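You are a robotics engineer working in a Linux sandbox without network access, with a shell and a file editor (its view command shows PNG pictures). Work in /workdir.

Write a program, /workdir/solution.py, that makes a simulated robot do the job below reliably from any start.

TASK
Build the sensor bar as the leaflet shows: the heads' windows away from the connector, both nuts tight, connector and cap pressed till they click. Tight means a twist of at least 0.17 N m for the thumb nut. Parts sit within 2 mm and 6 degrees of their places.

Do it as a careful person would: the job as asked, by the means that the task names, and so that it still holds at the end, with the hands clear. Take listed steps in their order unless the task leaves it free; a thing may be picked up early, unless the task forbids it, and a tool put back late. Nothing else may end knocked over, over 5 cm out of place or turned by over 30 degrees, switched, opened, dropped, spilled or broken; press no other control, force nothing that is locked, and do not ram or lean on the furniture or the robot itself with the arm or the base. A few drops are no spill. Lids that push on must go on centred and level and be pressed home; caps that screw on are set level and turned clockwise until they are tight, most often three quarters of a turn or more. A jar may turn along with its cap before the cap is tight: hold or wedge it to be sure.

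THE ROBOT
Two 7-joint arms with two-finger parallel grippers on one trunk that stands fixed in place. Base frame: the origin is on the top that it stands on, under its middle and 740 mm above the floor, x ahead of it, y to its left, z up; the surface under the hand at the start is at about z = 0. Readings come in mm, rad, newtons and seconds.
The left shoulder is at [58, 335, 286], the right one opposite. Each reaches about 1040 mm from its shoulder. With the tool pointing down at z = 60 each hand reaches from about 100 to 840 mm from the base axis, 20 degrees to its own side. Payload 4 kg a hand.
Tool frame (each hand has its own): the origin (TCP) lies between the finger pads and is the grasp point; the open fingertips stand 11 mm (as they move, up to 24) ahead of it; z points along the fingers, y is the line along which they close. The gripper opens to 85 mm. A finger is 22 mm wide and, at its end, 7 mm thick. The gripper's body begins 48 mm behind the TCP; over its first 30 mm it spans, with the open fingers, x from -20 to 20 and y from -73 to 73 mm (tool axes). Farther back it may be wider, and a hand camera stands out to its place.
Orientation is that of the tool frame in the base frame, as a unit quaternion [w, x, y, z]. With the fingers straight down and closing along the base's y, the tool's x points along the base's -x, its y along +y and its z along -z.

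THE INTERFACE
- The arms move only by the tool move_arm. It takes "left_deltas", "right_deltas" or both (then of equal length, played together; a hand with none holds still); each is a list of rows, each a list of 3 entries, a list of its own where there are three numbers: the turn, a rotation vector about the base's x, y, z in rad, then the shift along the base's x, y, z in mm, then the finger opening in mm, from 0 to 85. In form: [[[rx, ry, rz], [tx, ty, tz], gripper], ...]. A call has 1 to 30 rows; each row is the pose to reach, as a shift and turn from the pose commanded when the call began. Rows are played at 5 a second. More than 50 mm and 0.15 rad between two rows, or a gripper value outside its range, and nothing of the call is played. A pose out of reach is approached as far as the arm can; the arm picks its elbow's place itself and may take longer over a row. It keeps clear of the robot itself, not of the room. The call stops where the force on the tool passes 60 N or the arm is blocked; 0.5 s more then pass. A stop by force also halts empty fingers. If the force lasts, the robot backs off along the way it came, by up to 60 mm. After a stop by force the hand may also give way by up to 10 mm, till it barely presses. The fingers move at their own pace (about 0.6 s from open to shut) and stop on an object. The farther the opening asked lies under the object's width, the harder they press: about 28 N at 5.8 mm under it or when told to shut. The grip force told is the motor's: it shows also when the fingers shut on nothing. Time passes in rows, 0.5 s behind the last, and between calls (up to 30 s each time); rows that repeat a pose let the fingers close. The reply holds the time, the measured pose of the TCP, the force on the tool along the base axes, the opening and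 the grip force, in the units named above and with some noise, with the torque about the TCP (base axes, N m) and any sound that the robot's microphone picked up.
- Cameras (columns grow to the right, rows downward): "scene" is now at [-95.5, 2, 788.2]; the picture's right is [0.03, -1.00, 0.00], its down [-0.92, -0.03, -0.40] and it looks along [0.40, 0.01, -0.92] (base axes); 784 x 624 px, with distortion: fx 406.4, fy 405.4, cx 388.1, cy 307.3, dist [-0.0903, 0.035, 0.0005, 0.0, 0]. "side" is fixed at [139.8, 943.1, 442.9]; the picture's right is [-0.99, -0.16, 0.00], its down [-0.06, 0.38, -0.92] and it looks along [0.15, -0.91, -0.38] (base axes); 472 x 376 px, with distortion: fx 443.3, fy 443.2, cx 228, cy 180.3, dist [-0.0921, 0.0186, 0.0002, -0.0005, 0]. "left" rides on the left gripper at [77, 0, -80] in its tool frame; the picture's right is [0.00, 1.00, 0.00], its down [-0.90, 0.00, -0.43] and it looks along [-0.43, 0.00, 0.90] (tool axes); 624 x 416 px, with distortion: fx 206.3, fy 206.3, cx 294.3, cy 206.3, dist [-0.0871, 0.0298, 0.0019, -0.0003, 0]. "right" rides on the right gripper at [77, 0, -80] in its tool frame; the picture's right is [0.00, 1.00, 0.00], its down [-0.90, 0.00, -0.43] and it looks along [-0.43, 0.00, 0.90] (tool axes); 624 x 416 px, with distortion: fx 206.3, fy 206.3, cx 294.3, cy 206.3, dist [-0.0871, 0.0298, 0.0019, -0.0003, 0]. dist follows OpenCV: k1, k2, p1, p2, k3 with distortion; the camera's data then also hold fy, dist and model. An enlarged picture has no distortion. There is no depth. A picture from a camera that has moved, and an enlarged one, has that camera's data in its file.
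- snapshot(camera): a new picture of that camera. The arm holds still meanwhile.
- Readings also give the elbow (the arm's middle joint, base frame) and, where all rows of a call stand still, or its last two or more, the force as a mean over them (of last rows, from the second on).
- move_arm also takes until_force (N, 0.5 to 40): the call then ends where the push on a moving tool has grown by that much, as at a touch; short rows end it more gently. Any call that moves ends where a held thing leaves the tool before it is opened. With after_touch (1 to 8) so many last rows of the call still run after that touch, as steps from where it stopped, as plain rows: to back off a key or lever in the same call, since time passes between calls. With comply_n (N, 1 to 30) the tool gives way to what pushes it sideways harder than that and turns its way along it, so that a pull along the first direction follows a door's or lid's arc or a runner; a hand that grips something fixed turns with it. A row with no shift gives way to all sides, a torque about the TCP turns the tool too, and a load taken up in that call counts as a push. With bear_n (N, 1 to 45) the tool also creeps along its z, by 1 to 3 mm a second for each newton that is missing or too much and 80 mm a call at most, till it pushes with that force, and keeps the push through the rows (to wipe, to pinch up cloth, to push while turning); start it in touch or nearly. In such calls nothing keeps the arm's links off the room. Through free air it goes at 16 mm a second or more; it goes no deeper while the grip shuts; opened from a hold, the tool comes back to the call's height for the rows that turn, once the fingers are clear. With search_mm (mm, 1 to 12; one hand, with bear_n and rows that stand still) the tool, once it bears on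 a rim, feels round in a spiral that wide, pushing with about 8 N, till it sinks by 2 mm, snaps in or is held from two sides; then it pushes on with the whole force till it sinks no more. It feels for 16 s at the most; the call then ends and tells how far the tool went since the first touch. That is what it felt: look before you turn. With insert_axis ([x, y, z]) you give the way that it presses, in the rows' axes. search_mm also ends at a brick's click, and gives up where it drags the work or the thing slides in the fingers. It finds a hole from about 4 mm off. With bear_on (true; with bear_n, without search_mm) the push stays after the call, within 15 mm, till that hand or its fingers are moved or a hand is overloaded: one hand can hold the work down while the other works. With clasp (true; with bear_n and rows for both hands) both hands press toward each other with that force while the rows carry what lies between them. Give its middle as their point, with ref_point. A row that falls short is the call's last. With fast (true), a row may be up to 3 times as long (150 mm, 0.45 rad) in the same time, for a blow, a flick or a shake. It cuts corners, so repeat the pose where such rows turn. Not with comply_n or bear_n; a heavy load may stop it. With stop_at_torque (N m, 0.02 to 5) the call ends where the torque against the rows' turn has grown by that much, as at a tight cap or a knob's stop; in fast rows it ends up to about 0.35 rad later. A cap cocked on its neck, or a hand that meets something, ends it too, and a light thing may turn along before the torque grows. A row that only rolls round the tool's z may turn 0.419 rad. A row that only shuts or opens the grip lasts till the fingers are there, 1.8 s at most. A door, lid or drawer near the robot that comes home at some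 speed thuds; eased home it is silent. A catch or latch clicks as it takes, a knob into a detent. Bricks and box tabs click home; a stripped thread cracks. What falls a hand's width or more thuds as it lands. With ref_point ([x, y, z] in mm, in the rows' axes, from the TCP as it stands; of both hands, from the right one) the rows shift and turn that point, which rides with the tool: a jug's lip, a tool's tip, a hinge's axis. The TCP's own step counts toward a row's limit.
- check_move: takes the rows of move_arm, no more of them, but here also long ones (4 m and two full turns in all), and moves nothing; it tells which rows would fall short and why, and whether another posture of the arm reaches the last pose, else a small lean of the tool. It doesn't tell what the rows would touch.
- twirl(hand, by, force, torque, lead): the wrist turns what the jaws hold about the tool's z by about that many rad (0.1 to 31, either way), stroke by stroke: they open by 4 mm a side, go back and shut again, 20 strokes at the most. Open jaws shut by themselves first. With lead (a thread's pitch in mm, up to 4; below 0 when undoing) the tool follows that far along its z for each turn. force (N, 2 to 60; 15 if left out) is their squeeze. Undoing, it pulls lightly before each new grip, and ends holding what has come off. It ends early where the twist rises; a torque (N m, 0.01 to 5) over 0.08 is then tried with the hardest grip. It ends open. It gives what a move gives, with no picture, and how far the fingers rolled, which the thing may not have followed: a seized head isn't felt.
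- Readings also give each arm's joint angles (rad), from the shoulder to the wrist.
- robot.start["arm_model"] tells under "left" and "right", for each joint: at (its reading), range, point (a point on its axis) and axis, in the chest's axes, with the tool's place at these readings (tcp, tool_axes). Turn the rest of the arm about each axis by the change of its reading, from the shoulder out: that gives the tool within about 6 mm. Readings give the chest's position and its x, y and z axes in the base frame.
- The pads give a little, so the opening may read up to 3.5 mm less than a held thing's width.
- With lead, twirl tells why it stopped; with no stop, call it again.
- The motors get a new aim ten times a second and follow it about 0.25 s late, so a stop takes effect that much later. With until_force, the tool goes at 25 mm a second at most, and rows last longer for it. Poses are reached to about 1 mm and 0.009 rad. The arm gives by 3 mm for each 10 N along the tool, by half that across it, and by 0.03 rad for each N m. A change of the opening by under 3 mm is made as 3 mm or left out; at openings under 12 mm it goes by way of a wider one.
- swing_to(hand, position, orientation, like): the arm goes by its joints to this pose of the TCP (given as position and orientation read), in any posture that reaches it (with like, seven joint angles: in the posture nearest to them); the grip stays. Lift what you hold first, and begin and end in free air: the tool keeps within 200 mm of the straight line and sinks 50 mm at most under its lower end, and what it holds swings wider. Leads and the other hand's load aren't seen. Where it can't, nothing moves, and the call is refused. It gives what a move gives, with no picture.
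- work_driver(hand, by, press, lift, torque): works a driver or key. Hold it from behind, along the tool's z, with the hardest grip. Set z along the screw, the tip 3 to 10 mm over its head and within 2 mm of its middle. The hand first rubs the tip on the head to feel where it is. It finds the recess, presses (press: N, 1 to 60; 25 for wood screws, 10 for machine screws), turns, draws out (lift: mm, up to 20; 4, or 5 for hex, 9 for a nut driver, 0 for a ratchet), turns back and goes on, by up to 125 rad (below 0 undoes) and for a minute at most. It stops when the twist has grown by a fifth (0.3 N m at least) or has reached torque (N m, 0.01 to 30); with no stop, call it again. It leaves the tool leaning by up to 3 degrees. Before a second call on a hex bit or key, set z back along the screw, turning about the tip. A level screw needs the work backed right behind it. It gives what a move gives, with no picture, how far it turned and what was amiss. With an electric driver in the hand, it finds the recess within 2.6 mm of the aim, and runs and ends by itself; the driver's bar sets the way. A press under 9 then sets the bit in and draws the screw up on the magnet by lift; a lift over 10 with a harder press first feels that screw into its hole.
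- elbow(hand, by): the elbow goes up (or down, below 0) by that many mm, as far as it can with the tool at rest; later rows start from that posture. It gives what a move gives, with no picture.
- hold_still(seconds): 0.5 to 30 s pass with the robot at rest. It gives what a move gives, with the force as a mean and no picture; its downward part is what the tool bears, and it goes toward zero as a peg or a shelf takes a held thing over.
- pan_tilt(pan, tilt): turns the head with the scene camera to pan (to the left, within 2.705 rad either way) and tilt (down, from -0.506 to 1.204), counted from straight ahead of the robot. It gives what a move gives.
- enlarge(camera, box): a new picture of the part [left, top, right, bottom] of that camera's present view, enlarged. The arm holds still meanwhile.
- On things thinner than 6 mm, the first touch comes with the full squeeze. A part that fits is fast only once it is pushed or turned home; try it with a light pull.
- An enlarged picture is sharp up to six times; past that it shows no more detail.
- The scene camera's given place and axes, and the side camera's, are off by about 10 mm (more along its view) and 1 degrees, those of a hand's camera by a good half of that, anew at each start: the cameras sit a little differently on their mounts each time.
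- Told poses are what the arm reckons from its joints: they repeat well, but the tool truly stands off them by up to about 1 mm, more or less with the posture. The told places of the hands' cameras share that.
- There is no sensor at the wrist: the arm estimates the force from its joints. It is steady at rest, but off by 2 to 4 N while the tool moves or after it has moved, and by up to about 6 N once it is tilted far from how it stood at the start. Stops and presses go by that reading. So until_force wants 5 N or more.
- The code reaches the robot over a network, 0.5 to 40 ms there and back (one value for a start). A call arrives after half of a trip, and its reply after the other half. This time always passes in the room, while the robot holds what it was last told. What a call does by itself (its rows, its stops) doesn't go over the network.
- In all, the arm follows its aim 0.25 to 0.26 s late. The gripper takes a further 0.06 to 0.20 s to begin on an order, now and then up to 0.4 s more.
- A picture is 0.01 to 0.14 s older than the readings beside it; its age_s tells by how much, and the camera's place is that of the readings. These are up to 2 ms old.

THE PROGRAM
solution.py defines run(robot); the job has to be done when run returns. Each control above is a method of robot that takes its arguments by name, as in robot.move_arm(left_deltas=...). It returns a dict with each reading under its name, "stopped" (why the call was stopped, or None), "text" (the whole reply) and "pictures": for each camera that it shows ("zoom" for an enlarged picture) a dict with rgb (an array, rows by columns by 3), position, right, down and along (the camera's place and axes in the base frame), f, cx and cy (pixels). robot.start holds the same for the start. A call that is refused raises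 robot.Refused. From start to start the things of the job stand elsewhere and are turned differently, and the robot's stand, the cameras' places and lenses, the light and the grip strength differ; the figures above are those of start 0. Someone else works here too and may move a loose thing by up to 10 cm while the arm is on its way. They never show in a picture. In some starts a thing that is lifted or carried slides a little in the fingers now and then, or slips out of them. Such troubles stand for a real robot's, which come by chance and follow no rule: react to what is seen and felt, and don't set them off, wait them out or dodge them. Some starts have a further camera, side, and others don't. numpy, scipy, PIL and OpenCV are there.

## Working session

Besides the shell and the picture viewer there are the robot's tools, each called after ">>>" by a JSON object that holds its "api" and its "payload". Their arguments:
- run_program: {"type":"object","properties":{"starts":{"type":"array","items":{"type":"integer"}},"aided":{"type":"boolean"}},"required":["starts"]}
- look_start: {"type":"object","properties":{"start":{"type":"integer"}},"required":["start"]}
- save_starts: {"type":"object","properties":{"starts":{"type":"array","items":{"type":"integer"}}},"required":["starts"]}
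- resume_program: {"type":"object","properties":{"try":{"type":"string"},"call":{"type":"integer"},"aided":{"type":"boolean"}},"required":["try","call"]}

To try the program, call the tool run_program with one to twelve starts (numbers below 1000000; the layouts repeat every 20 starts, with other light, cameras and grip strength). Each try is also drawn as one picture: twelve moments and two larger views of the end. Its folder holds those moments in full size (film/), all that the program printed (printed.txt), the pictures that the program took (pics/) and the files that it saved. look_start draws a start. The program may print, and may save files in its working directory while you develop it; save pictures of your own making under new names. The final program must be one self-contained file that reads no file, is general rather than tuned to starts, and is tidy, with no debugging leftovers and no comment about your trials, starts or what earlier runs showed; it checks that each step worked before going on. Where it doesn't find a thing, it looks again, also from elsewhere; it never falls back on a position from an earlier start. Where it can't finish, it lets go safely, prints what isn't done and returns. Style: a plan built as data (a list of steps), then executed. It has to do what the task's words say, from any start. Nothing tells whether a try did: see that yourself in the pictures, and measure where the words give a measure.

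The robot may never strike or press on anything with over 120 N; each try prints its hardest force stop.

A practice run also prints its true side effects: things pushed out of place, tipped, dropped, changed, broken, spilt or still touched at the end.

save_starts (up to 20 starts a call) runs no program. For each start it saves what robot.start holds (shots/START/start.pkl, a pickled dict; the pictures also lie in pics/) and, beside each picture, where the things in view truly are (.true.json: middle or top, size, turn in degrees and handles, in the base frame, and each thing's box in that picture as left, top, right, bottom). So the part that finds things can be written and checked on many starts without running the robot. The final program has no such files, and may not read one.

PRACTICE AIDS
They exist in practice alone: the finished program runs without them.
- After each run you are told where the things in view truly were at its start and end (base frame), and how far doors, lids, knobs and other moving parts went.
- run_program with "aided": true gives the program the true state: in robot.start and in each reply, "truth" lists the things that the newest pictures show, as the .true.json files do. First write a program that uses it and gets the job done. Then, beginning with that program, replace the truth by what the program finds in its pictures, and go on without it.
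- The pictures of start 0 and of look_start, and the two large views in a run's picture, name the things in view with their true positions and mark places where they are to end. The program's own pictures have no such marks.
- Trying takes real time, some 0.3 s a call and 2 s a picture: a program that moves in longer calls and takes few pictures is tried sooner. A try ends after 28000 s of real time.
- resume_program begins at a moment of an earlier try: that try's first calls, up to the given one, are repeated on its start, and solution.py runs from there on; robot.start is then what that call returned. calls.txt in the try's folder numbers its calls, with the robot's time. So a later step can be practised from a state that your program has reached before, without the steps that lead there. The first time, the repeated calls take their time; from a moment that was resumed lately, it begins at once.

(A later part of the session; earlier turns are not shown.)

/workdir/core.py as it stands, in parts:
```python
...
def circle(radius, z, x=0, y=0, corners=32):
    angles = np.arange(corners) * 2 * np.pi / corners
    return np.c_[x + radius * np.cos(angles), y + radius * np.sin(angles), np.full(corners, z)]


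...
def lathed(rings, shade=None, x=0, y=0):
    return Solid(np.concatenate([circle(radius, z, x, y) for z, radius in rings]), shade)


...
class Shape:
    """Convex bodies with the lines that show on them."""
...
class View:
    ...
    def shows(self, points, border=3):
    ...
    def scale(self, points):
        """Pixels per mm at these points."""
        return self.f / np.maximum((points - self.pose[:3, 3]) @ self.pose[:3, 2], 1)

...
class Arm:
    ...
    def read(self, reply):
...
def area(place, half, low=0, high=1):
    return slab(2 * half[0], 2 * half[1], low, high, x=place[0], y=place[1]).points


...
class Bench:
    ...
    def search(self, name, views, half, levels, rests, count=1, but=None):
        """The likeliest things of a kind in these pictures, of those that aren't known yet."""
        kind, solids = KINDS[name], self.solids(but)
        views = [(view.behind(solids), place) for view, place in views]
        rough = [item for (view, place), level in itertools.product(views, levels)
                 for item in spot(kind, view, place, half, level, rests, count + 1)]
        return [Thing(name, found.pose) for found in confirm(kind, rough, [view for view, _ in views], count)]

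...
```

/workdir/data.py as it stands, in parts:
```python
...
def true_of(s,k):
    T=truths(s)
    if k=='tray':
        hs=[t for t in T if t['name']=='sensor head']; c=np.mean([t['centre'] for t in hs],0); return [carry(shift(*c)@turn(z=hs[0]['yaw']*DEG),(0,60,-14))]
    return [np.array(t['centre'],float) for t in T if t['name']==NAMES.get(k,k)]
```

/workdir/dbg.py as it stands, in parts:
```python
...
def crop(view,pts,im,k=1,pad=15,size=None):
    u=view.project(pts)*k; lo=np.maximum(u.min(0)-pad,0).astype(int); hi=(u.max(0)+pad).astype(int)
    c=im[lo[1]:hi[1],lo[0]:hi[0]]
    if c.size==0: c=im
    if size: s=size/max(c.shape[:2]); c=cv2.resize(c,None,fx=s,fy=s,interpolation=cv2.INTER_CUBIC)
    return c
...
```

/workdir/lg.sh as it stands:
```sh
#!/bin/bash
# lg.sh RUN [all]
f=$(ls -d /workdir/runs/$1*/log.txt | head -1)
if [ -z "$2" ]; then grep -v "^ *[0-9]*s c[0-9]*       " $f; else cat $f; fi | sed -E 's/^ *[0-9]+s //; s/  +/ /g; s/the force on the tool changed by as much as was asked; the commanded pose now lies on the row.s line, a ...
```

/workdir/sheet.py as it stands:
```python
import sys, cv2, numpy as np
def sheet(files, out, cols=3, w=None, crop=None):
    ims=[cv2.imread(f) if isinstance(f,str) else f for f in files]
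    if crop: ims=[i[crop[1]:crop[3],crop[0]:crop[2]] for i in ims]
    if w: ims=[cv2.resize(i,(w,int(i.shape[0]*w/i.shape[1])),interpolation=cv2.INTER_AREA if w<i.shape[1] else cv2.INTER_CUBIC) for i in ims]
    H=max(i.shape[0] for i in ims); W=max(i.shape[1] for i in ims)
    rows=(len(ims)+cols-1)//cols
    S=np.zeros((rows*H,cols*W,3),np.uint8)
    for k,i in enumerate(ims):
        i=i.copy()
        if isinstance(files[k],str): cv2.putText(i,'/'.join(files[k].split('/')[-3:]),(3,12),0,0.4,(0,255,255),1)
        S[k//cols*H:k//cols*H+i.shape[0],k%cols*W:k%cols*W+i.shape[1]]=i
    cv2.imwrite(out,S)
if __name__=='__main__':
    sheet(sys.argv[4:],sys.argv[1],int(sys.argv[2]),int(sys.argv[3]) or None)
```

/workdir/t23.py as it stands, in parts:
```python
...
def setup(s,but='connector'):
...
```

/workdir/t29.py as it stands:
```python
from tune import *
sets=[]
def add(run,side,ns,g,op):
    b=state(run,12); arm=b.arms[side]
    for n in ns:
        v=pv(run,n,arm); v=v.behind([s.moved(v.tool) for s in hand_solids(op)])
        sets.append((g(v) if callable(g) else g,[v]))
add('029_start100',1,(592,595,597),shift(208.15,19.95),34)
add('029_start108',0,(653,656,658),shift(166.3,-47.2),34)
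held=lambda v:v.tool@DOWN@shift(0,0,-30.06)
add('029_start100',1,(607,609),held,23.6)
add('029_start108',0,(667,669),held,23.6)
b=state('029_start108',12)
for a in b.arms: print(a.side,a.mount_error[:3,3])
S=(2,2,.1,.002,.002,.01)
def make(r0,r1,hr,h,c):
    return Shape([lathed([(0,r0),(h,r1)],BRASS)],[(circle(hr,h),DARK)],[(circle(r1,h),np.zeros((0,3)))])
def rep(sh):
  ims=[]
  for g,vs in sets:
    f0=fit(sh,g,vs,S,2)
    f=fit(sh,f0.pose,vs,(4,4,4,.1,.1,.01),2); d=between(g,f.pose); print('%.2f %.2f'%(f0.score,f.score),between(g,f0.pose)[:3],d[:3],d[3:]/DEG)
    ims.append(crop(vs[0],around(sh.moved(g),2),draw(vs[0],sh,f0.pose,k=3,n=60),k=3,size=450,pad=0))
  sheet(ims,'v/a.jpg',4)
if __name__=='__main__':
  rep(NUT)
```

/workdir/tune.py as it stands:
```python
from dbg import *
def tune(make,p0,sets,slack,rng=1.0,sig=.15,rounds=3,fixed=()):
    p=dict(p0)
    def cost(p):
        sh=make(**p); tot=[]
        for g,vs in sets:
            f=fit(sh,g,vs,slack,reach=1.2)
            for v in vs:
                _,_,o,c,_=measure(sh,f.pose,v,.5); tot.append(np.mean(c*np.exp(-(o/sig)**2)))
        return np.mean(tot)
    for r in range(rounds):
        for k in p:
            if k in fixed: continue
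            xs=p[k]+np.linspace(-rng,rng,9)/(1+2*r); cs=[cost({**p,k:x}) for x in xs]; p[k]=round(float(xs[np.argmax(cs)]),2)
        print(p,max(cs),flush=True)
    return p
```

View /workdir/v/a.jpg

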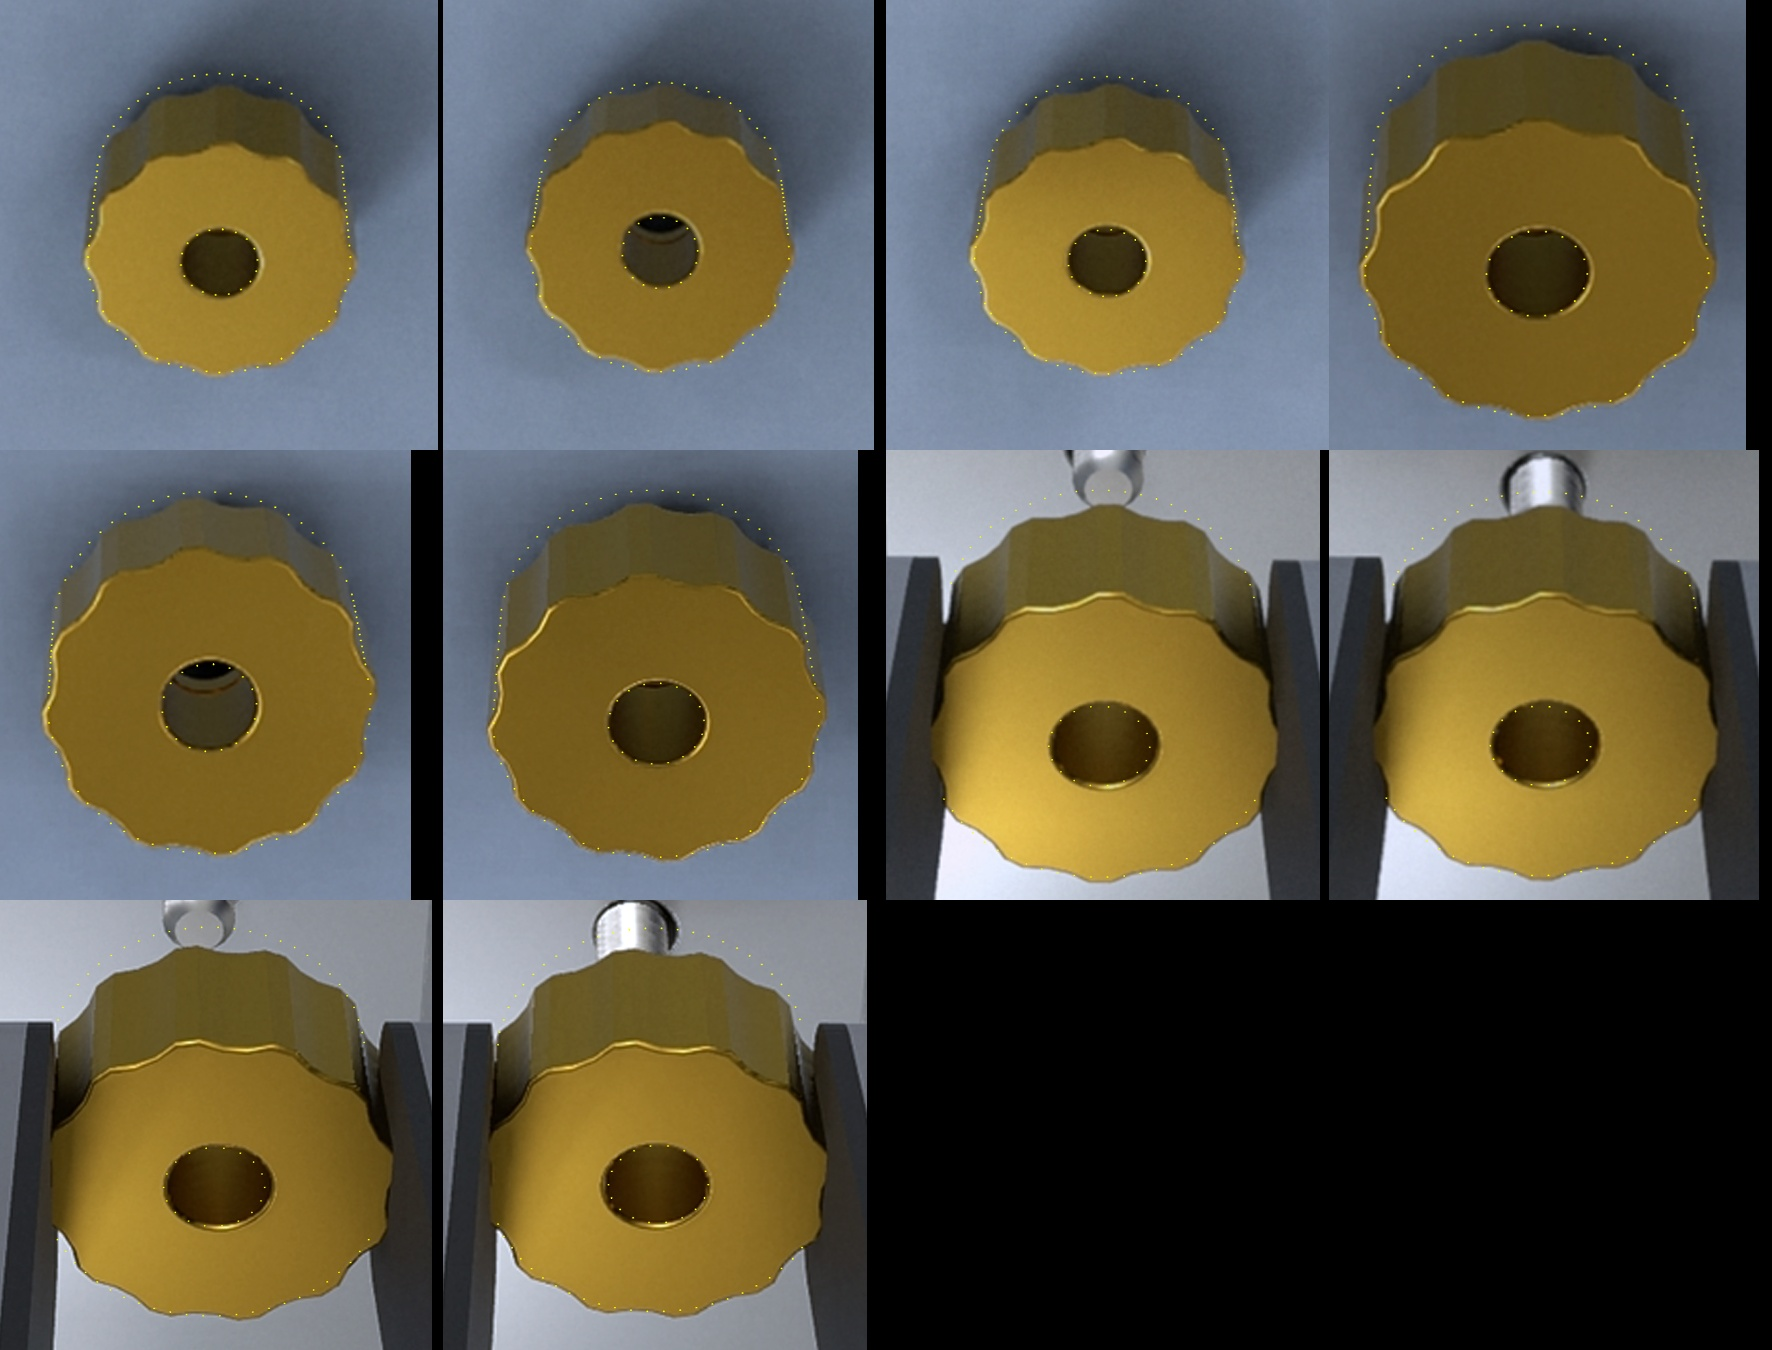

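```bash
cd /workdir && export OMP_NUM_THREADS=1 OPENBLAS_NUM_THREADS=1; cat > t30.py <<'E'
from t29 import *
def make(r,z0,hr,h):
    return Shape([lathed([(z0,r),(h,r)],BRASS),lathed([(0,7),(z0,7)])],[(circle(hr,h),DARK)],[(circle(r,h),np.zeros((0,3)))])
p=tune(make,dict(r=11.6,z0=2.5,hr=3.5,h=14),sets,S,rng=1,rounds=2,fixed=('h',),sig=.3); rep(make(**p))
E
python3 t30.py; ./lg.sh 029_start100 | awk '/STEP 14/{p=1} p' | head -30; ls runs/029_start100/fit_2[78]*
```

```text
left [-4.76 -6.39 -2.18]
right [  4.38   0.96 -11.55]
{'r': 11.6, 'z0': 2.75, 'hr': 3.5, 'h': 14} 0.6158584268271726
{'r': 11.6, 'z0': 2.83, 'hr': 3.58, 'h': 14} 0.6171561078894159
0.87 0.68 [ 0.13 -0.14 -0.02] [-0.81  0.87 -2.56] [-0.24 -0.37  0.03]
0.77 0.68 [ 0.16 -0.13 -0.02] [-0.6   0.43 -2.99] [-0.75 -0.19 -0.01]
0.85 0.70 [ 0.35 -0.11 -0.03] [-0.24  0.46 -1.69] [-0.15 -0.43  0.02]
0.83 0.76 [ 0.25  0.01 -0.01] [-0.93 -0.17 -2.01] [-0.28 -0.48  0.03]
0.81 0.72 [ 0.28  0.11 -0.01] [-0.63  0.27 -2.52] [ 0.27 -0.35 -0.02]
0.83 0.75 [ 0.1   0.07 -0.02] [-0.75  0.35 -1.3 ] [0.97 0.06 0.02]
0.79 0.87 [ 0.14 -0.79  0.05] [-0.02  0.73  2.07] [-0.28  0.79  0.03]
0.79 0.84 [ 0.14 -0.77  0.05] [0.09 0.82 2.23] [-0.27  0.34  0.03]
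0.85 0.88 [0.24 0.14 0.03] [0.36 0.36 0.35] [-0.19 -0.7  -0.01]
0.84 0.88 [0.23 0.15 0.04] [0.33 0.25 0.25] [-0.28 -0.51 -0.02]
c609 STEP 14 cap
c611 fit 271 bears_out score 0.37 sup 0.34 [-0.81 0.11 -0. ] [ 0.01 -0.01 0.1 ]
c611 search tray 
c611 search tray 
c611 update tray False [ 236.57 -212.09 0. ] yaw -103.3 tilt 0.0
c611 fit 272 bears_out score 0.85 sup 0.80 [-0.62 -0.12 -0.09] [ 0.05 0.03 -0.34]
c611 update cap True [366.99 -48.31 0. ] yaw 0.8 tilt 0.0
c612 search cap [366.96 -48.23 0. ] yaw -0.9 tilt 0.0
c612 fit 273 bears_out score 0.88 sup 0.84 [-0.05 -0.05 -0.09] [ 0. -0.02 -0.19]
c612 update cap True [366.96 -48.23 0. ] yaw -0.9 tilt 0.0
c612 fit 274 refine score 0.88 sup 0.84 [-0.05 -0.05 -0.09] [ 0. -0.02 -0.19]
c612 fit 275 refine score 0.92 sup 0.88 [ 0.56 0.42 -0.15] [ 2.32 -3.09 1.26]
c617 fit 276 refine score 0.92 sup 0.83 [ 0.37 -0.09 0.25] [0.04 0.02 2.86]
c617 fit 277 refine score 0.91 sup 0.82 [-0.33 -0. 0.37] [-0.01 0.56 -2.23]
c621 take cap right [370.96 -48.29 26.38] yaw 179.1 tilt 180.0 w 17.0 op 27.0 cost -4.0
c627 fit 278 measure_load score 0.48 sup 0.42 [-0.17 -0.44 1.41] [-0.02 -0. -0. ]
c627 measure_load [ -4.78 0.15 -25.16] yaw 0.0 tilt 0.3
c630 fit 279 measure_load score 0.80 sup 0.64 [-0.15 0.51 -0.39] [-0.07 -0. -0. ]
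c630 measure_load [ -3.84 0.15 -26.97] yaw 0.0 tilt 0.3
c630 fit 280 measure_bar score 0.62 sup 0.58 [-0.41 0.04 -1.49] [ 0.09 -0.02 0.02]
c633 put_in cap over goal [0.1 0.25 3.98]
c634 HEARD ['heard: snap']
c640 fit 281 measure_bar score 0.55 sup 0.72 [0.32 0.38 0.46] [ 0.22 -0.07 -0.04]
c640 fit 282 sits score 0.94 sup 1.38 [0.02 0.71 1.1 ] [ 0.66 0.2 -0.22]
c640 sits cap True
c640 == saved 15
c640 RECOVER True
c646 END
runs/029_start100/fit_270_sits.jpg
runs/029_start100/fit_274_refine.jpg
runs/029_start100/fit_275_refine.jpg
runs/029_start100/fit_276_refine.jpg
runs/029_start100/fit_277_refine.jpg
runs/029_start100/fit_278_measure_load.jpg
runs/029_start100/fit_279_measure_load.jpg
runs/029_start100/fit_280_measure_bar.jpg
runs/029_start100/fit_281_measure_bar.jpg
runs/029_start100/fit_282_sits.jpg
```

```bash
cd /workdir && cat > stats.py <<'E'
import re,sys,glob,collections
import numpy as np
D=collections.defaultdict(list)
for f in sum((sorted(glob.glob(f'runs/{r}*/log.txt')) for r in sys.argv[1:]),[]):
    step=None; L=open(f).read().split('\n')
    for i,l in enumerate(L):
        m=re.search(r'STEP \d+ (.*)',l)
        if m: step=m[1]
        m=re.search(r'fit \d+ (measure_load|measure_bar|sits) score (\S+) sup (\S+)',l)
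        if m: D[m[1],step].append(float(m[2]))
        m=re.search(r'put_in (.*) over goal \[(.*)\]',l)
        if m: D['put',m[1]].append(float(m[2].split()[2]))
for k in sorted(D): print(k,len(D[k]),' '.join('%.2f'%x for x in np.percentile(D[k],(0,10,50,100))))
E
python3 stats.py 029; for r in 100 104 107 108 110 115; do echo == $r; grep -E "TROUBLE|HEARD.*thud|REFUSED" runs/029_start$r/log.txt | cut -c1-160; done
```

```text
('measure_bar', 'baffle') 17 0.61 0.71 0.79 0.92
('measure_bar', 'board') 20 0.77 0.82 0.91 0.96
('measure_bar', 'cap') 6 0.55 0.58 0.64 0.77
('measure_bar', 'connector') 30 0.46 0.48 0.62 0.75
('measure_bar', 'cover') 12 0.64 0.68 0.79 0.93
('measure_bar', 'green lens') 8 0.69 0.71 0.76 0.84
('measure_bar', 'head') 50 0.54 0.59 0.67 0.79
('measure_bar', 'nut') 15 0.58 0.59 0.64 0.74
('measure_bar', 'purple lens') 24 0.53 0.55 0.70 0.81
('measure_bar', 'red lens') 11 0.51 0.65 0.69 0.75
('measure_bar', 'yellow lens') 8 0.71 0.72 0.73 0.82
('measure_load', 'baffle') 11 0.64 0.65 0.80 0.83
('measure_load', 'board') 17 0.66 0.67 0.70 0.78
('measure_load', 'cap') 6 0.48 0.54 0.71 0.93
('measure_load', 'connector') 61 0.04 0.07 0.29 0.84
('measure_load', 'cover') 10 0.60 0.67 0.78 0.86
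('measure_load', 'green lens') 55 0.02 0.10 0.35 0.84
('measure_load', 'head') 54 0.88 0.90 0.98 0.99
('measure_load', 'nut') 62 0.10 0.16 0.55 0.71
('measure_load', 'purple lens') 8 0.78 0.79 0.88 0.91
('measure_load', 'red lens') 10 0.92 0.92 0.94 0.95
('measure_load', 'yellow lens') 9 0.93 0.93 0.94 0.97
('put', 'baffle') 5 0.05 0.15 0.31 1.00
('put', 'board') 6 -0.18 0.09 0.47 0.60
('put', 'cap') 3 3.75 3.80 3.98 4.34
('put', 'connector') 5 0.67 0.74 0.92 1.53
('put', 'cover') 4 0.88 0.88 0.92 1.14
('put', 'green lens') 4 -1.04 -0.87 -0.36 -0.19
('put', 'head') 24 -0.12 0.10 0.29 0.66
('put', 'nut') 8 4.78 5.05 5.75 6.22
('put', 'purple lens') 4 -0.11 -0.07 0.04 0.09
('put', 'red lens') 4 -0.52 -0.49 -0.25 0.11
('put', 'yellow lens') 4 -0.68 -0.55 -0.09 0.14
('sits', 'baffle') 6 0.57 0.60 0.69 0.77
('sits', 'board') 6 0.72 0.72 0.74 0.77
('sits', 'cap') 3 0.92 0.92 0.94 0.95
('sits', 'connector') 25 0.41 0.51 0.67 0.80
('sits', 'cover') 4 0.62 0.65 0.74 0.78
('sits', 'green lens') 4 0.84 0.85 0.90 0.92
('sits', 'head') 24 0.72 0.73 0.78 0.87
('sits', 'nut') 7 0.74 0.76 0.83 0.86
('sits', 'purple lens') 20 0.62 0.72 0.87 0.97
('sits', 'red lens') 5 0.93 0.94 0.97 0.97
('sits', 'yellow lens') 4 0.77 0.79 0.86 0.92
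== 100
== 104
== 107
 549s c348 TROUBLE red lens the fingers have missed the red lens
 566s c363 TROUBLE red lens the fingers have missed the red lens
 591s c379 TROUBLE red lens the fingers have missed the red lens
 631s c397    REFUSED swing_to it found no way there; nothing moved
 631s c397 TROUBLE red lens the left arm finds no free way
 685s c425 TROUBLE red lens the fingers have missed the red lens
 728s c452 TROUBLE red lens the fingers have missed the red lens
 767s c478 TROUBLE red lens the fingers have missed the red lens
 828s c507 TROUBLE red lens the fingers have missed the red lens
== 108
 477s c273 TROUBLE connector the connector isn't where it was
 516s c299 TROUBLE connector the left arm finds no free way
1099s c664 TROUBLE nut the nut has slipped out of the fingers
1104s c674 TROUBLE nut no camera gets there
1106s c683 TROUBLE nut no camera gets there
1109s c692 TROUBLE nut no camera gets there
1112s c701 TROUBLE nut no camera gets there
1114s c710 TROUBLE nut no camera gets there
1116s c719 TROUBLE nut no camera gets there
1119s c728 TROUBLE nut no camera gets there
== 110
 558s c254 TROUBLE connector the connector isn't where it was
 568s c267 TROUBLE connector the fingers have missed the connector
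 581s c279 TROUBLE connector the connector isn't where it was
 617s c300 TROUBLE connector the connector isn't where it was
 630s c310 TROUBLE connector the connector isn't where it was
 642s c323 TROUBLE connector the fingers have missed the connector
 652s c336 TROUBLE connector the fingers have missed the connector
 661s c346 TROUBLE connector the connector isn't where it was
== 115
```

```bash
cd /workdir && for r in 100 104 107 108 110 115; do echo == $r; ./lg.sh 029_start$r | awk '/STEP/{s=$0} /fit.*measure_load/{n++; if(n==1)f=$0} /^c[0-9]* measure_load/{if(n>1){print s; print f; print n, $0}; n=0}'; done;  ./lg.sh 029_start107 | awk '/STEP 7/{p=1} p' | head -40
```

```text
== 100
c261 STEP 5 connector
c291 fit 97 measure_load score 0.38 sup 0.40 [-0.33 -0.33 -0.1 ] [-0.53 0.3 -0. ]
46 c291 measure_load [-12.03 0.04 -41.99] yaw 90.2 tilt 35.7
== 104
== 107
== 108
c634 STEP 13 nut
c656 fit 253 measure_load score 0.41 sup 0.43 [-0.14 0.14 0.16] [-0.6 0. 0. ]
46 c656 measure_load [ 4.36 0.35 -35.29] yaw -0.0 tilt 3.5
== 110
== 115
c359 STEP 8 green lens
c403 fit 149 measure_load score 0.38 sup 0.37 [-0.21 0.03 -0.19] [ 0.15 -0.26 0. ]
46 c403 measure_load [ -0.27 -0.14 -30.03] yaw -90.1 tilt 43.3
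c334 STEP 7 red lens
c339 fit 132 bears_out score 0.52 sup 0.45 [-0.06 -1.22 -0.6 ] [-0.28 0.49 0.27]
c339 update tray True [ 307.51 -515.68 0. ] yaw -90.4 tilt 0.0
c339 fit 133 bears_out score 0.71 sup 0.93 [-0.4 0.3 -0.12] [0.01 0.01 1.61]
c339 update nut True [ 170.9 -476.54 0. ] yaw -4.7 tilt 0.0
c339 fit 134 bears_out score 0.71 sup 0.89 [-0.14 2.25 0.02] [ 0.01 0. -0.39]
c339 update nut True [ 161.69 -309.3 0. ] yaw 2.0 tilt 0.0
c339 fit 135 bears_out score 0.96 sup 1.13 [-0.2 1.28 -0.16] [ 0.05 0. -0.05]
c339 update red lens True [ 176.7 -423.29 0. ] yaw -0.5 tilt 0.0
c340 search red lens [ 176.17 -421.48 0. ] yaw 2.7 tilt 0.0
c340 fit 136 bears_out score 0.91 sup 1.07 [ 0.03 -0.43 -0.55] [0.23 0.01 0.79]
c340 update red lens True [ 176.17 -421.48 0. ] yaw 2.7 tilt 0.0
c340 fit 137 refine score 0.91 sup 1.07 [ 0.03 -0.43 -0.55] [0.23 0.01 0.79]
c340 fit 138 refine score 0.91 sup 1.07 [-0.01 0.21 -0.13] [1.45 0. 0.42]
c345 fit 139 refine score 0.91 sup 1.10 [-0.34 1.23 -0.28] [-0.02 0. 1.37]
c345 fit 140 refine score 0.91 sup 1.10 [-0. 0.07 -0.2 ] [-1.45 -0.13 0.57]
c348 !! take the fingers have missed the red lens
c348 TROUBLE red lens the fingers have missed the red lens
c348 == saved t348
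c348 RECOVER True
c350 STEP 7 red lens
c354 fit 141 bears_out score 0.50 sup 0.42 [-0.67 -0.91 -0.52] [-0.31 0.3 0.22]
c354 search tray 
c354 search tray 
c354 update tray False [ 307.51 -515.68 0. ] yaw -90.4 tilt 0.0
c354 fit 142 bears_out score 0.69 sup 0.90 [-0.88 0.27 -0.08] [-0. 0.01 1.13]
c354 update nut True [ 170.9 -476.54 0. ] yaw -4.7 tilt 0.0
c354 fit 143 bears_out score 0.65 sup 0.73 [-0.57 2.2 -0. ] [0. 0. 0.83]
c354 update nut True [ 161.69 -309.3 0. ] yaw 2.0 tilt 0.0
c354 fit 144 bears_out score 0.94 sup 1.11 [-0.85 2.69 -0.14] [ 0.04 0. -3.93]
c354 update red lens True [ 176.17 -421.48 0. ] yaw 2.7 tilt 0.0
c355 search red lens [ 174.8 -418.53 0. ] yaw -1.2 tilt 0.0
c355 fit 145 bears_out score 0.91 sup 1.07 [ 0.18 -0.42 -0.57] [0.21 0.08 0.62]
c355 update red lens True [ 174.8 -418.53 0. ] yaw -1.2 tilt 0.0
c355 fit 146 refine score 0.91 sup 1.07 [ 0.18 -0.42 -0.57] [0.21 0.08 0.62]
c355 fit 147 refine score 0.91 sup 1.08 [-0.11 0.25 -0.25] [1.34 0.53 0.1 ]
c360 fit 148 refine score 0.93 sup 1.13 [-1.62 0.23 -0.39] [ 0.01 -0.02 1.11]
c360 fit 149 refine score 0.92 sup 1.12 [-0.11 0.11 -0.31] [-1.26 -1.36 0.49]
c363 !! take the fingers have missed the red lens
c363 TROUBLE red lens the fingers have missed the red lens
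```

```bash
cd /workdir && python3 sheet.py v/a.jpg 2 624 runs/029_start100/fit_097_* runs/029_start115/fit_149_* runs/029_start100/fit_098_* runs/029_start115/fit_150_*;  ./lg.sh 029_start100 | awk '/STEP 5/{p=1} p' | grep -v "fit.*measure_load" | head -32
```

```text
c261 STEP 5 connector
c271 fit 85 bears_out score 0.37 sup 0.36 [-4.27 1.53 -0.06] [-0.03 0.06 0.14]
c271 search tray [ 232.09 -210.55 0. ] yaw -103.1 tilt 0.0
c271 fit 86 bears_out score 0.37 sup 0.35 [ 0. -0. -0.01] [-0.04 0.04 -0.03]
c271 search tray [ 232.21 -210.42 0. ] yaw -103.1 tilt 0.0
c271 fit 87 bears_out score 0.37 sup 0.35 [-0.11 -0.12 -0.02] [-0.03 0.04 -0.02]
c271 update tray False [ 236.57 -212.09 0. ] yaw -103.3 tilt 0.0
c271 fit 88 bears_out score 0.35 sup 0.35 [-0.16 0.72 -0.03] [-0. 0.02 -2.59]
c271 search connector [ 95.59 -402.58 9.5 ] yaw 92.5 tilt 90.0
c271 fit 89 bears_out score 0.35 sup 0.35 [-0.05 -0.07 -0.03] [-0. 0.02 0.09]
c271 search connector [ 95.63 -402.36 9.5 ] yaw 92.1 tilt 90.0
c271 fit 90 bears_out score 0.35 sup 0.35 [-0.09 -0.27 -0.03] [-0. 0.02 0.55]
c271 update connector False [ 95.72 -403.53 9.5 ] yaw 95.7 tilt 90.0
c272 search connector [ 91.16 -402.71 9.5 ] yaw 94.5 tilt 90.0
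c272 fit 91 bears_out score 0.26 sup 0.21 [-0. 0. -0.] [ 0. -0.01 -0.03]
c272 search connector [ 95.98 -402.53 9.5 ] yaw 93.9 tilt 90.0
c272 fit 92 bears_out score 0.53 sup 0.76 [0.17 0.14 0.1 ] [-0. 0.08 0.2 ]
c272 update connector True [ 95.98 -402.53 9.5 ] yaw 93.9 tilt 90.0
c272 fit 93 refine score 0.53 sup 0.76 [0.17 0.14 0.1 ] [-0. 0.08 0.2 ]
c272 fit 94 refine score 0.53 sup 0.75 [-0.91 -0.85 1.47] [2.31 1.07 0.25]
c279 fit 95 refine score 0.59 sup 0.88 [-0.17 -0.36 -0.1 ] [-0. 0.02 0.2 ]
c279 fit 96 refine score 0.59 sup 0.89 [-0.25 -0.06 -0.37] [-0.78 0.11 0.12]
c283 take connector right [ 136.95 -399.7 24.05] yaw -176.1 tilt 125.0 w 12.0 op 22.0 cost -3.7
c291 measure_load [-12.03 0.04 -41.99] yaw 90.2 tilt 35.7
c298 fit 143 bears_out score 0.86 sup 1.05 [ 0.82 2.23 -0.13] [ 0.03 -0.01 -0.18]
c298 update red lens True [ 457.61 -377.3 0. ] yaw 0.3 tilt 0.0
c298 fit 144 bears_out score 0.67 sup 0.73 [ 1.01 0.31 -0.06] [ 0.02 -0.01 -0.17]
c298 update connector True [ 540. -414.65 0. ] yaw 150.0 tilt 0.0
c299 search connector [ 540.75 -414.07 0. ] yaw 1.7 tilt 0.0
c299 fit 145 bears_out score 0.68 sup 1.06 [0.01 0.1 0.15] [ 0.09 -0.04 1.24]
c299 update connector True [ 540.75 -414.07 0. ] yaw 1.7 tilt 0.0
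c299 fit 146 refine score 0.68 sup 1.06 [0.01 0.1 0.15] [ 0.09 -0.04 1.24]
```

View /workdir/v/a.jpg

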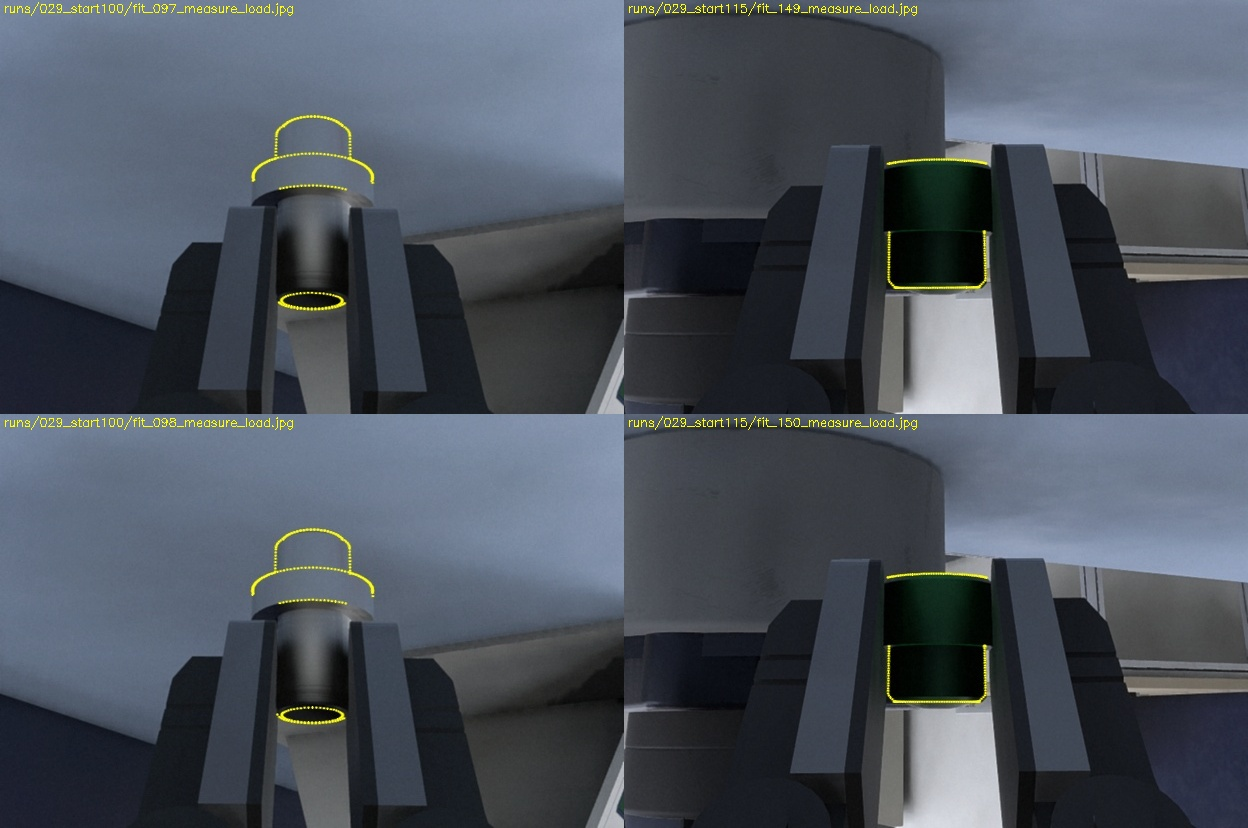

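```bash
cd /workdir && cat t23.py t24.py t27.py tsurvey.py; ls runs | head -40 | tr '\n' ' '
```

```text
from data import *
import core
cv2.setNumThreads(1)
def setup(s,but='connector'):
    d=balanced(s); T=truths(s)
    b=Bench.__new__(Bench); b.bar=d['cal']['left'][1]; b.leaflet=LEAFLET.moved(d['leaflet']).solids; b.racks=[]; b.done=[]; b.things=[]
    for k,kind in KINDS.items():
        if k=='tray':
            h=[t for t in T if t['name']=='sensor head'][0]; b.things.append(Thing(k,shift(*true_of(s,k)[0][:2])@turn(z=h['yaw']*DEG)))
        for t in T:
            if t['name']==NAMES.get(k,k) and k!=but:
                b.things.append(Thing(k,shift(*t['centre'][:2],kind.level)@turn(z=t['yaw']*DEG)@kind.lying(UPRIGHT)))
                if kind.long and kind.level: b.racks+=RACK.moved(b.things[-1].pose@shift(kind.middle[0])).solids
    return b,[(v.behind(b.solids()),np.array(v.cell)) for v in d['sweep']],T
if __name__=='__main__':
  ims=[]
  sh=Shape([lathed([(0, 5), (1, 6), (8.5, 6)], -BLUE), lathed([(8.5, 9.5), (13.6, 9.5)], -BLUE), lathed([(13.6, 5.8), (27, 5.8), (28, 5)], -BLUE)],[(circle(4.5, 28), DARK)]); k=Kind(sh,ROUND)
  for s in map(int,sys.argv[2:]):
    b,views,T=setup(s); c=true_of(s,'connector')[0]; yaw=[t for t in T if t['name']=='round connector'][0]['yaw']
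    rough=[it for v,p in views for it in spot(k,v,p,(190,280),0,ROUND,2)]; fs=confirm(k,rough,[v for v,_ in views],3)
    P=shift(*c[:2])@turn(z=(yaw+90)*DEG)@k.lying(ON_SIDE)
    for tag,pose in [('true',P)]+[('%.2f'%f.support,f.pose) for f in fs if norm(carry(f.pose,k.middle)[:2]-c[:2])>8][:2]:
        m=carry(pose,k.middle); vs=sorted([v for v,_ in views if v.shows(m[None])[0]],key=lambda v:-v.scale(m))[:2]
        for v in vs:
            im=cv2.resize(crop(v,area(m,(30,30)),draw(v,sh,pose,k=3,n=14),k=3,pad=0),(200,200)); cv2.putText(im,f'{s} {tag} {v.scale(m):.1f}',(2,14),0,.5,(0,255,255)); ims.append(im)
  sheet(ims,sys.argv[1],8)
from t23 import *
def model(d):
    return Shape([lathed([(d/2, 5-d), (1+d/2, 6-d), (8.5, 6-d)], -BLUE), lathed([(8.5, 9.5-d), (13.6, 9.5-d)], -BLUE), lathed([(13.6, 5.8-d), (27-d/2, 5.8-d), (28-d/2, 5-d)], -BLUE)],[(circle(4.5-d, 28-d/2), DARK)])
for s in map(int,sys.argv[1:]):
    b,views,T=setup(s); c=true_of(s,'connector')[0]; yaw=[t for t in T if t['name']=='round connector'][0]['yaw']; o=[]
    for d in (0,.5,1):
        k=Kind(model(d),ROUND)
        rough=[it for v,p in views for it in spot(k,v,p,(190,280),0,ROUND,2)]; fs=confirm(k,rough,[v for v,_ in views],2)
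        good=[f for f in fs if norm(carry(f.pose,k.middle)[:2]-c[:2])<8]; bad=[f for f in fs if not any(f is g for g in good)]
        rg=[sc for sc,p in rough if norm(carry(p,k.middle)[:2]-c[:2])<8]; rb=[sc for sc,p in rough if norm(carry(p,k.middle)[:2]-c[:2])>14]
        o.append('%s rough %.2f/%.2f fit %.2f%s/%.2f'%(d,max(rg+[0]),max(rb+[0]),good[0].support if good else 0,'' if not good or good[0].pose[:3,2]@level_way(yaw*DEG)>.9 else '?',bad[0].support if bad else 0))
    print(s,' | '.join(o),flush=True)
from dbg import *
import sys
run='029_start110'; b=state(run,5)
P=shift(365,-73,9.5)
out=[]
for f in sorted(glob.glob(f'runs/{run}/pics/*_zoom.json')):
    p=json.load(open(f)); n=int(f.split('/')[-1][:3])
    pos=np.array(p['position'])
    if pos[2]>600 or n>125: continue
    v=pv(run,n,b.arms[0])
    if v.shows(carry(P,[[0,0,0]]),20)[0] and pos[2]>330:
        im=np.ascontiguousarray(np.clip(v.rgb[...,::-1],0,255)).astype(np.uint8)
        c=crop(v,area((365,-73),(45,45),0,20),im,size=400); cv2.putText(c,f'{n} {pos.round()} {v.scale(P[:3,3]):.2f}',(3,14),0,.45,(0,255,255)); out.append(cv2.copyMakeBorder(c,0,400-c.shape[0],0,400-c.shape[1],0))
print(len(out)); out=out[:6]+[0*out[0]]*6
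cv2.imwrite('v/a.png',np.vstack([np.hstack(out[:3]),np.hstack(out[3:6])]))
from data import *
import core
cv2.setNumThreads(1)
_c=core.confirm; LAST=[]
def c2(kind,rough,views,count=1):
    r=_c(kind,rough,views,count+1); LAST[:]=r; return r[:count]
core.confirm=c2
for s in map(int,sys.argv[1:]):
    t0=time.time(); d=balanced(s); b=Bench.__new__(Bench); b.bar=d['cal']['left'][1]; b.leaflet=LEAFLET.moved(d['leaflet']).solids; b.racks=[]; b.done=[]; b.things=[]
    views=[(v,np.array(v.cell)) for v in d['sweep']]; out=[]
    for name,kind in KINDS.items():
        count=max(1,sum(step.name==name for step in PLAN)); rests=kind.rests if kind.rests is ROUND else kind.rests[:1]
        th=b.search(name,views,(190,280),[kind.level],rests,count); T=true_of(s,name)
        for t in th:
            if kind.long and kind.level: b.racks+=RACK.moved(t.pose@shift(kind.middle[0])).solids
        e=[min([norm(t.middle[:2]-c[:2]) for t in th]+[999]) for c in T]
        ups=''.join('U' if t.upright else 's' if t.pose[2,2]>-.7 else 'd' for t in th)
        out.append('%s %s%s %.2f/%.2f'%(name[:3],'' if ups.strip('U')=='' else ups,'' if max(e+[0])<5 else '!!%d'%max(e),min([f.support for f in LAST[:count]]+[9]),LAST[count].support if len(LAST)>count else 0))
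    print(s,'%ds'%(time.time()-t0),' | '.join(out),flush=True)
001_start0 003_start0 004_start0 005_start0 006_start0 007_start4 008_start0 008_start7 009_start20 009_start27 010_start40 010_start41 010_start42 010_start43 010_start44 010_start45 010_start46 010_start47 010_start48 010_start49 011_start50 011_start51 011_start52 011_start53 011_start54 011_start55 011_start56 011_start57 011_start58 011_start59 012_start0 013_start0 014_start0 014_start1 015_start1 016_start1 017_start1 018_start1 019_start1 020_start1 
```

```bash
cd /workdir && export OMP_NUM_THREADS=1 OPENBLAS_NUM_THREADS=1; cat data.py; cat > t31.py <<'E'
from t23 import *
ims=[]
for s in range(40,60):
    b,views,T=setup(s); c=true_of(s,'connector')[0]; m=np.r_[c[:2],9.5]
    vs=sorted([v for v,_ in views if v.shows(m[None])[0]],key=lambda v:-v.scale(m))[:2]
    for v in vs:
        im=np.ascontiguousarray(np.clip(v.rgb[...,::-1],0,255)).astype(np.uint8)
        im=cv2.resize(crop(v,area(m,(45,45)),im,pad=0),(220,220),interpolation=cv2.INTER_CUBIC); cv2.putText(im,f'{s} {v.scale(m):.1f}',(2,14),0,.5,(0,255,255)); ims.append(im)
sheet(ims,'v/a.jpg',8)
E
python3 t31.py; python3 t27.py
```

```text
from t5 import *
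RUNS={s:glob.glob(f'/workdir/runs/01[01]_start{s+40}')[0] for s in range(20)}
def truths(s):
    T={}
    for f in glob.glob(f'/workdir/shots/{s%20}/pics/*.true.json'):
        for t in json.load(open(f))['things']: T[(t['name'],tuple(t['centre']))]=t
    return list(T.values())
def bgr(v): return np.ascontiguousarray(np.clip(v.rgb[...,::-1],0,255)).astype(np.uint8)
def balanced(s):
    d=load(RUNS[s])
    for side in ('left','right'):
        g=MAT/np.median([np.median(v.rgb.reshape(-1,3),0) for v in d['cal'][side][2]],0)
        for v in d['sweep']:
            if v.side==side: v.rgb=np.float32(v.rgb*g)
    vs=[v for v in d['sweep'] if v.cell[0]>300]
    l=d['leaflet']; f=fit(LEAFLET,shift(*l[:2,3])@turn(z=heading(l)),vs,(20,20,1,.005,.005,.1),reach=40); d['leaflet']=f.pose; d['lscore']=f.score
    for v in d['sweep']: v.blinds+=LEAFLET.moved(f.pose).solids
    return d
NAMES={'board':'circuit board','cover':'cover plate','baffle':'light baffle','head':'sensor head','connector':'round connector','nut':'thumb nut','cap':'connector cap'}
def true_of(s,k):
    T=truths(s)
    if k=='tray':
        hs=[t for t in T if t['name']=='sensor head']; c=np.mean([t['centre'] for t in hs],0); return [carry(shift(*c)@turn(z=hs[0]['yaw']*DEG),(0,60,-14))]
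    return [np.array(t['centre'],float) for t in T if t['name']==NAMES.get(k,k)]
1Traceback (most recent call last):
  File "/workdir/t31.py", line 4, in <module>
    b,views,T=setup(s); c=true_of(s,'connector')[0]; m=np.r_[c[:2],9.5]
              ~~~~~^^^
  File "/workdir/t23.py", line 5, in setup
    d=balanced(s); T=truths(s)
  File "/workdir/data.py", line 10, in balanced
    d=load(RUNS[s])
           ~~~~^^^
KeyError: 40
```

View /workdir/v/a.jpg

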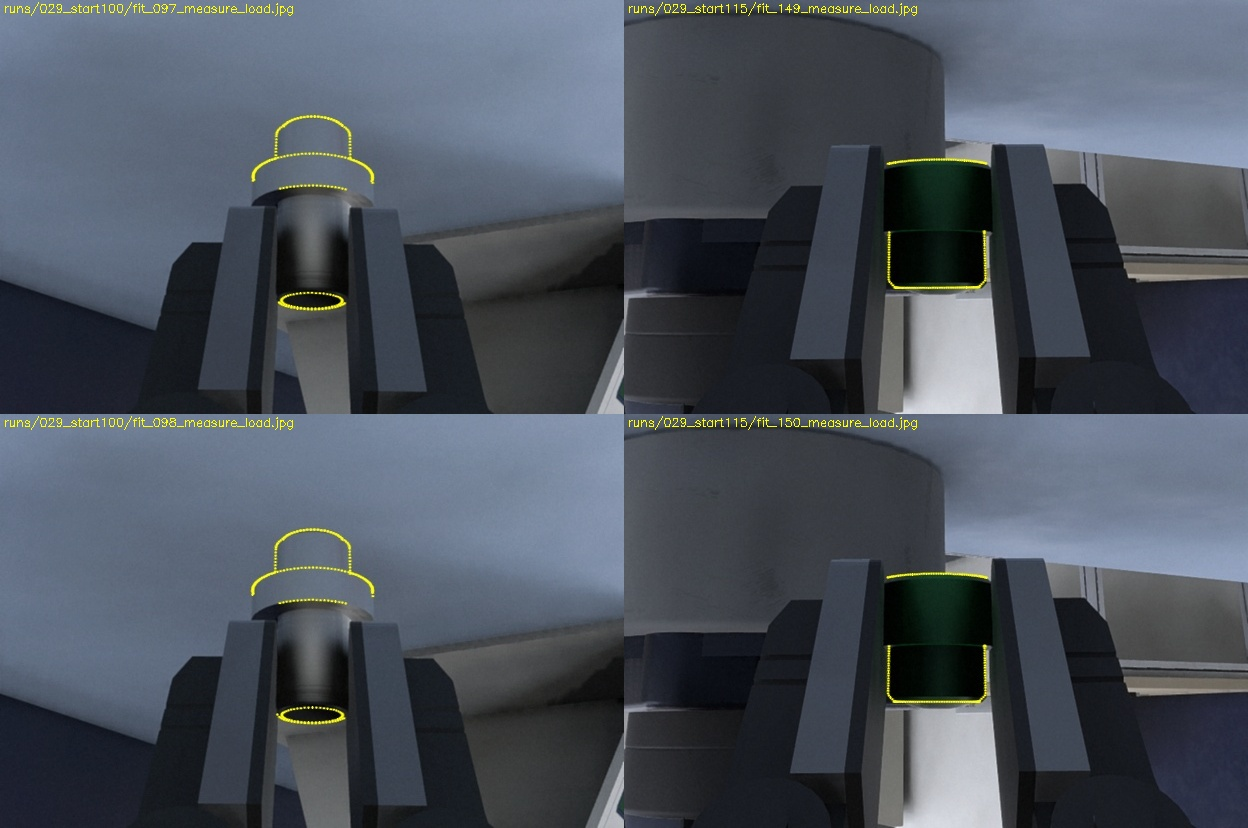

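View /workdir/v/a.png

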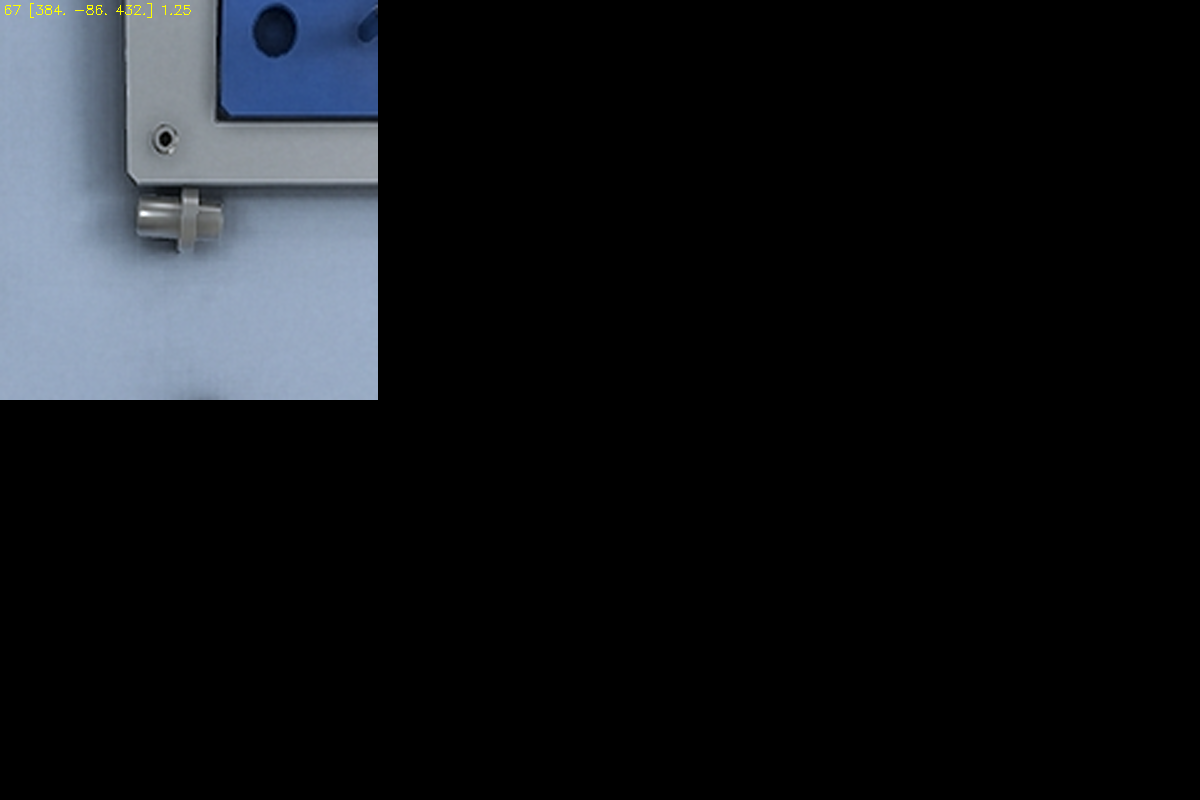

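```bash
cd /workdir && export OMP_NUM_THREADS=1 OPENBLAS_NUM_THREADS=1; sed -i 's/range(40,60)/range(20)/' t31.py; python3 t31.py
```

```text
(no output)
```

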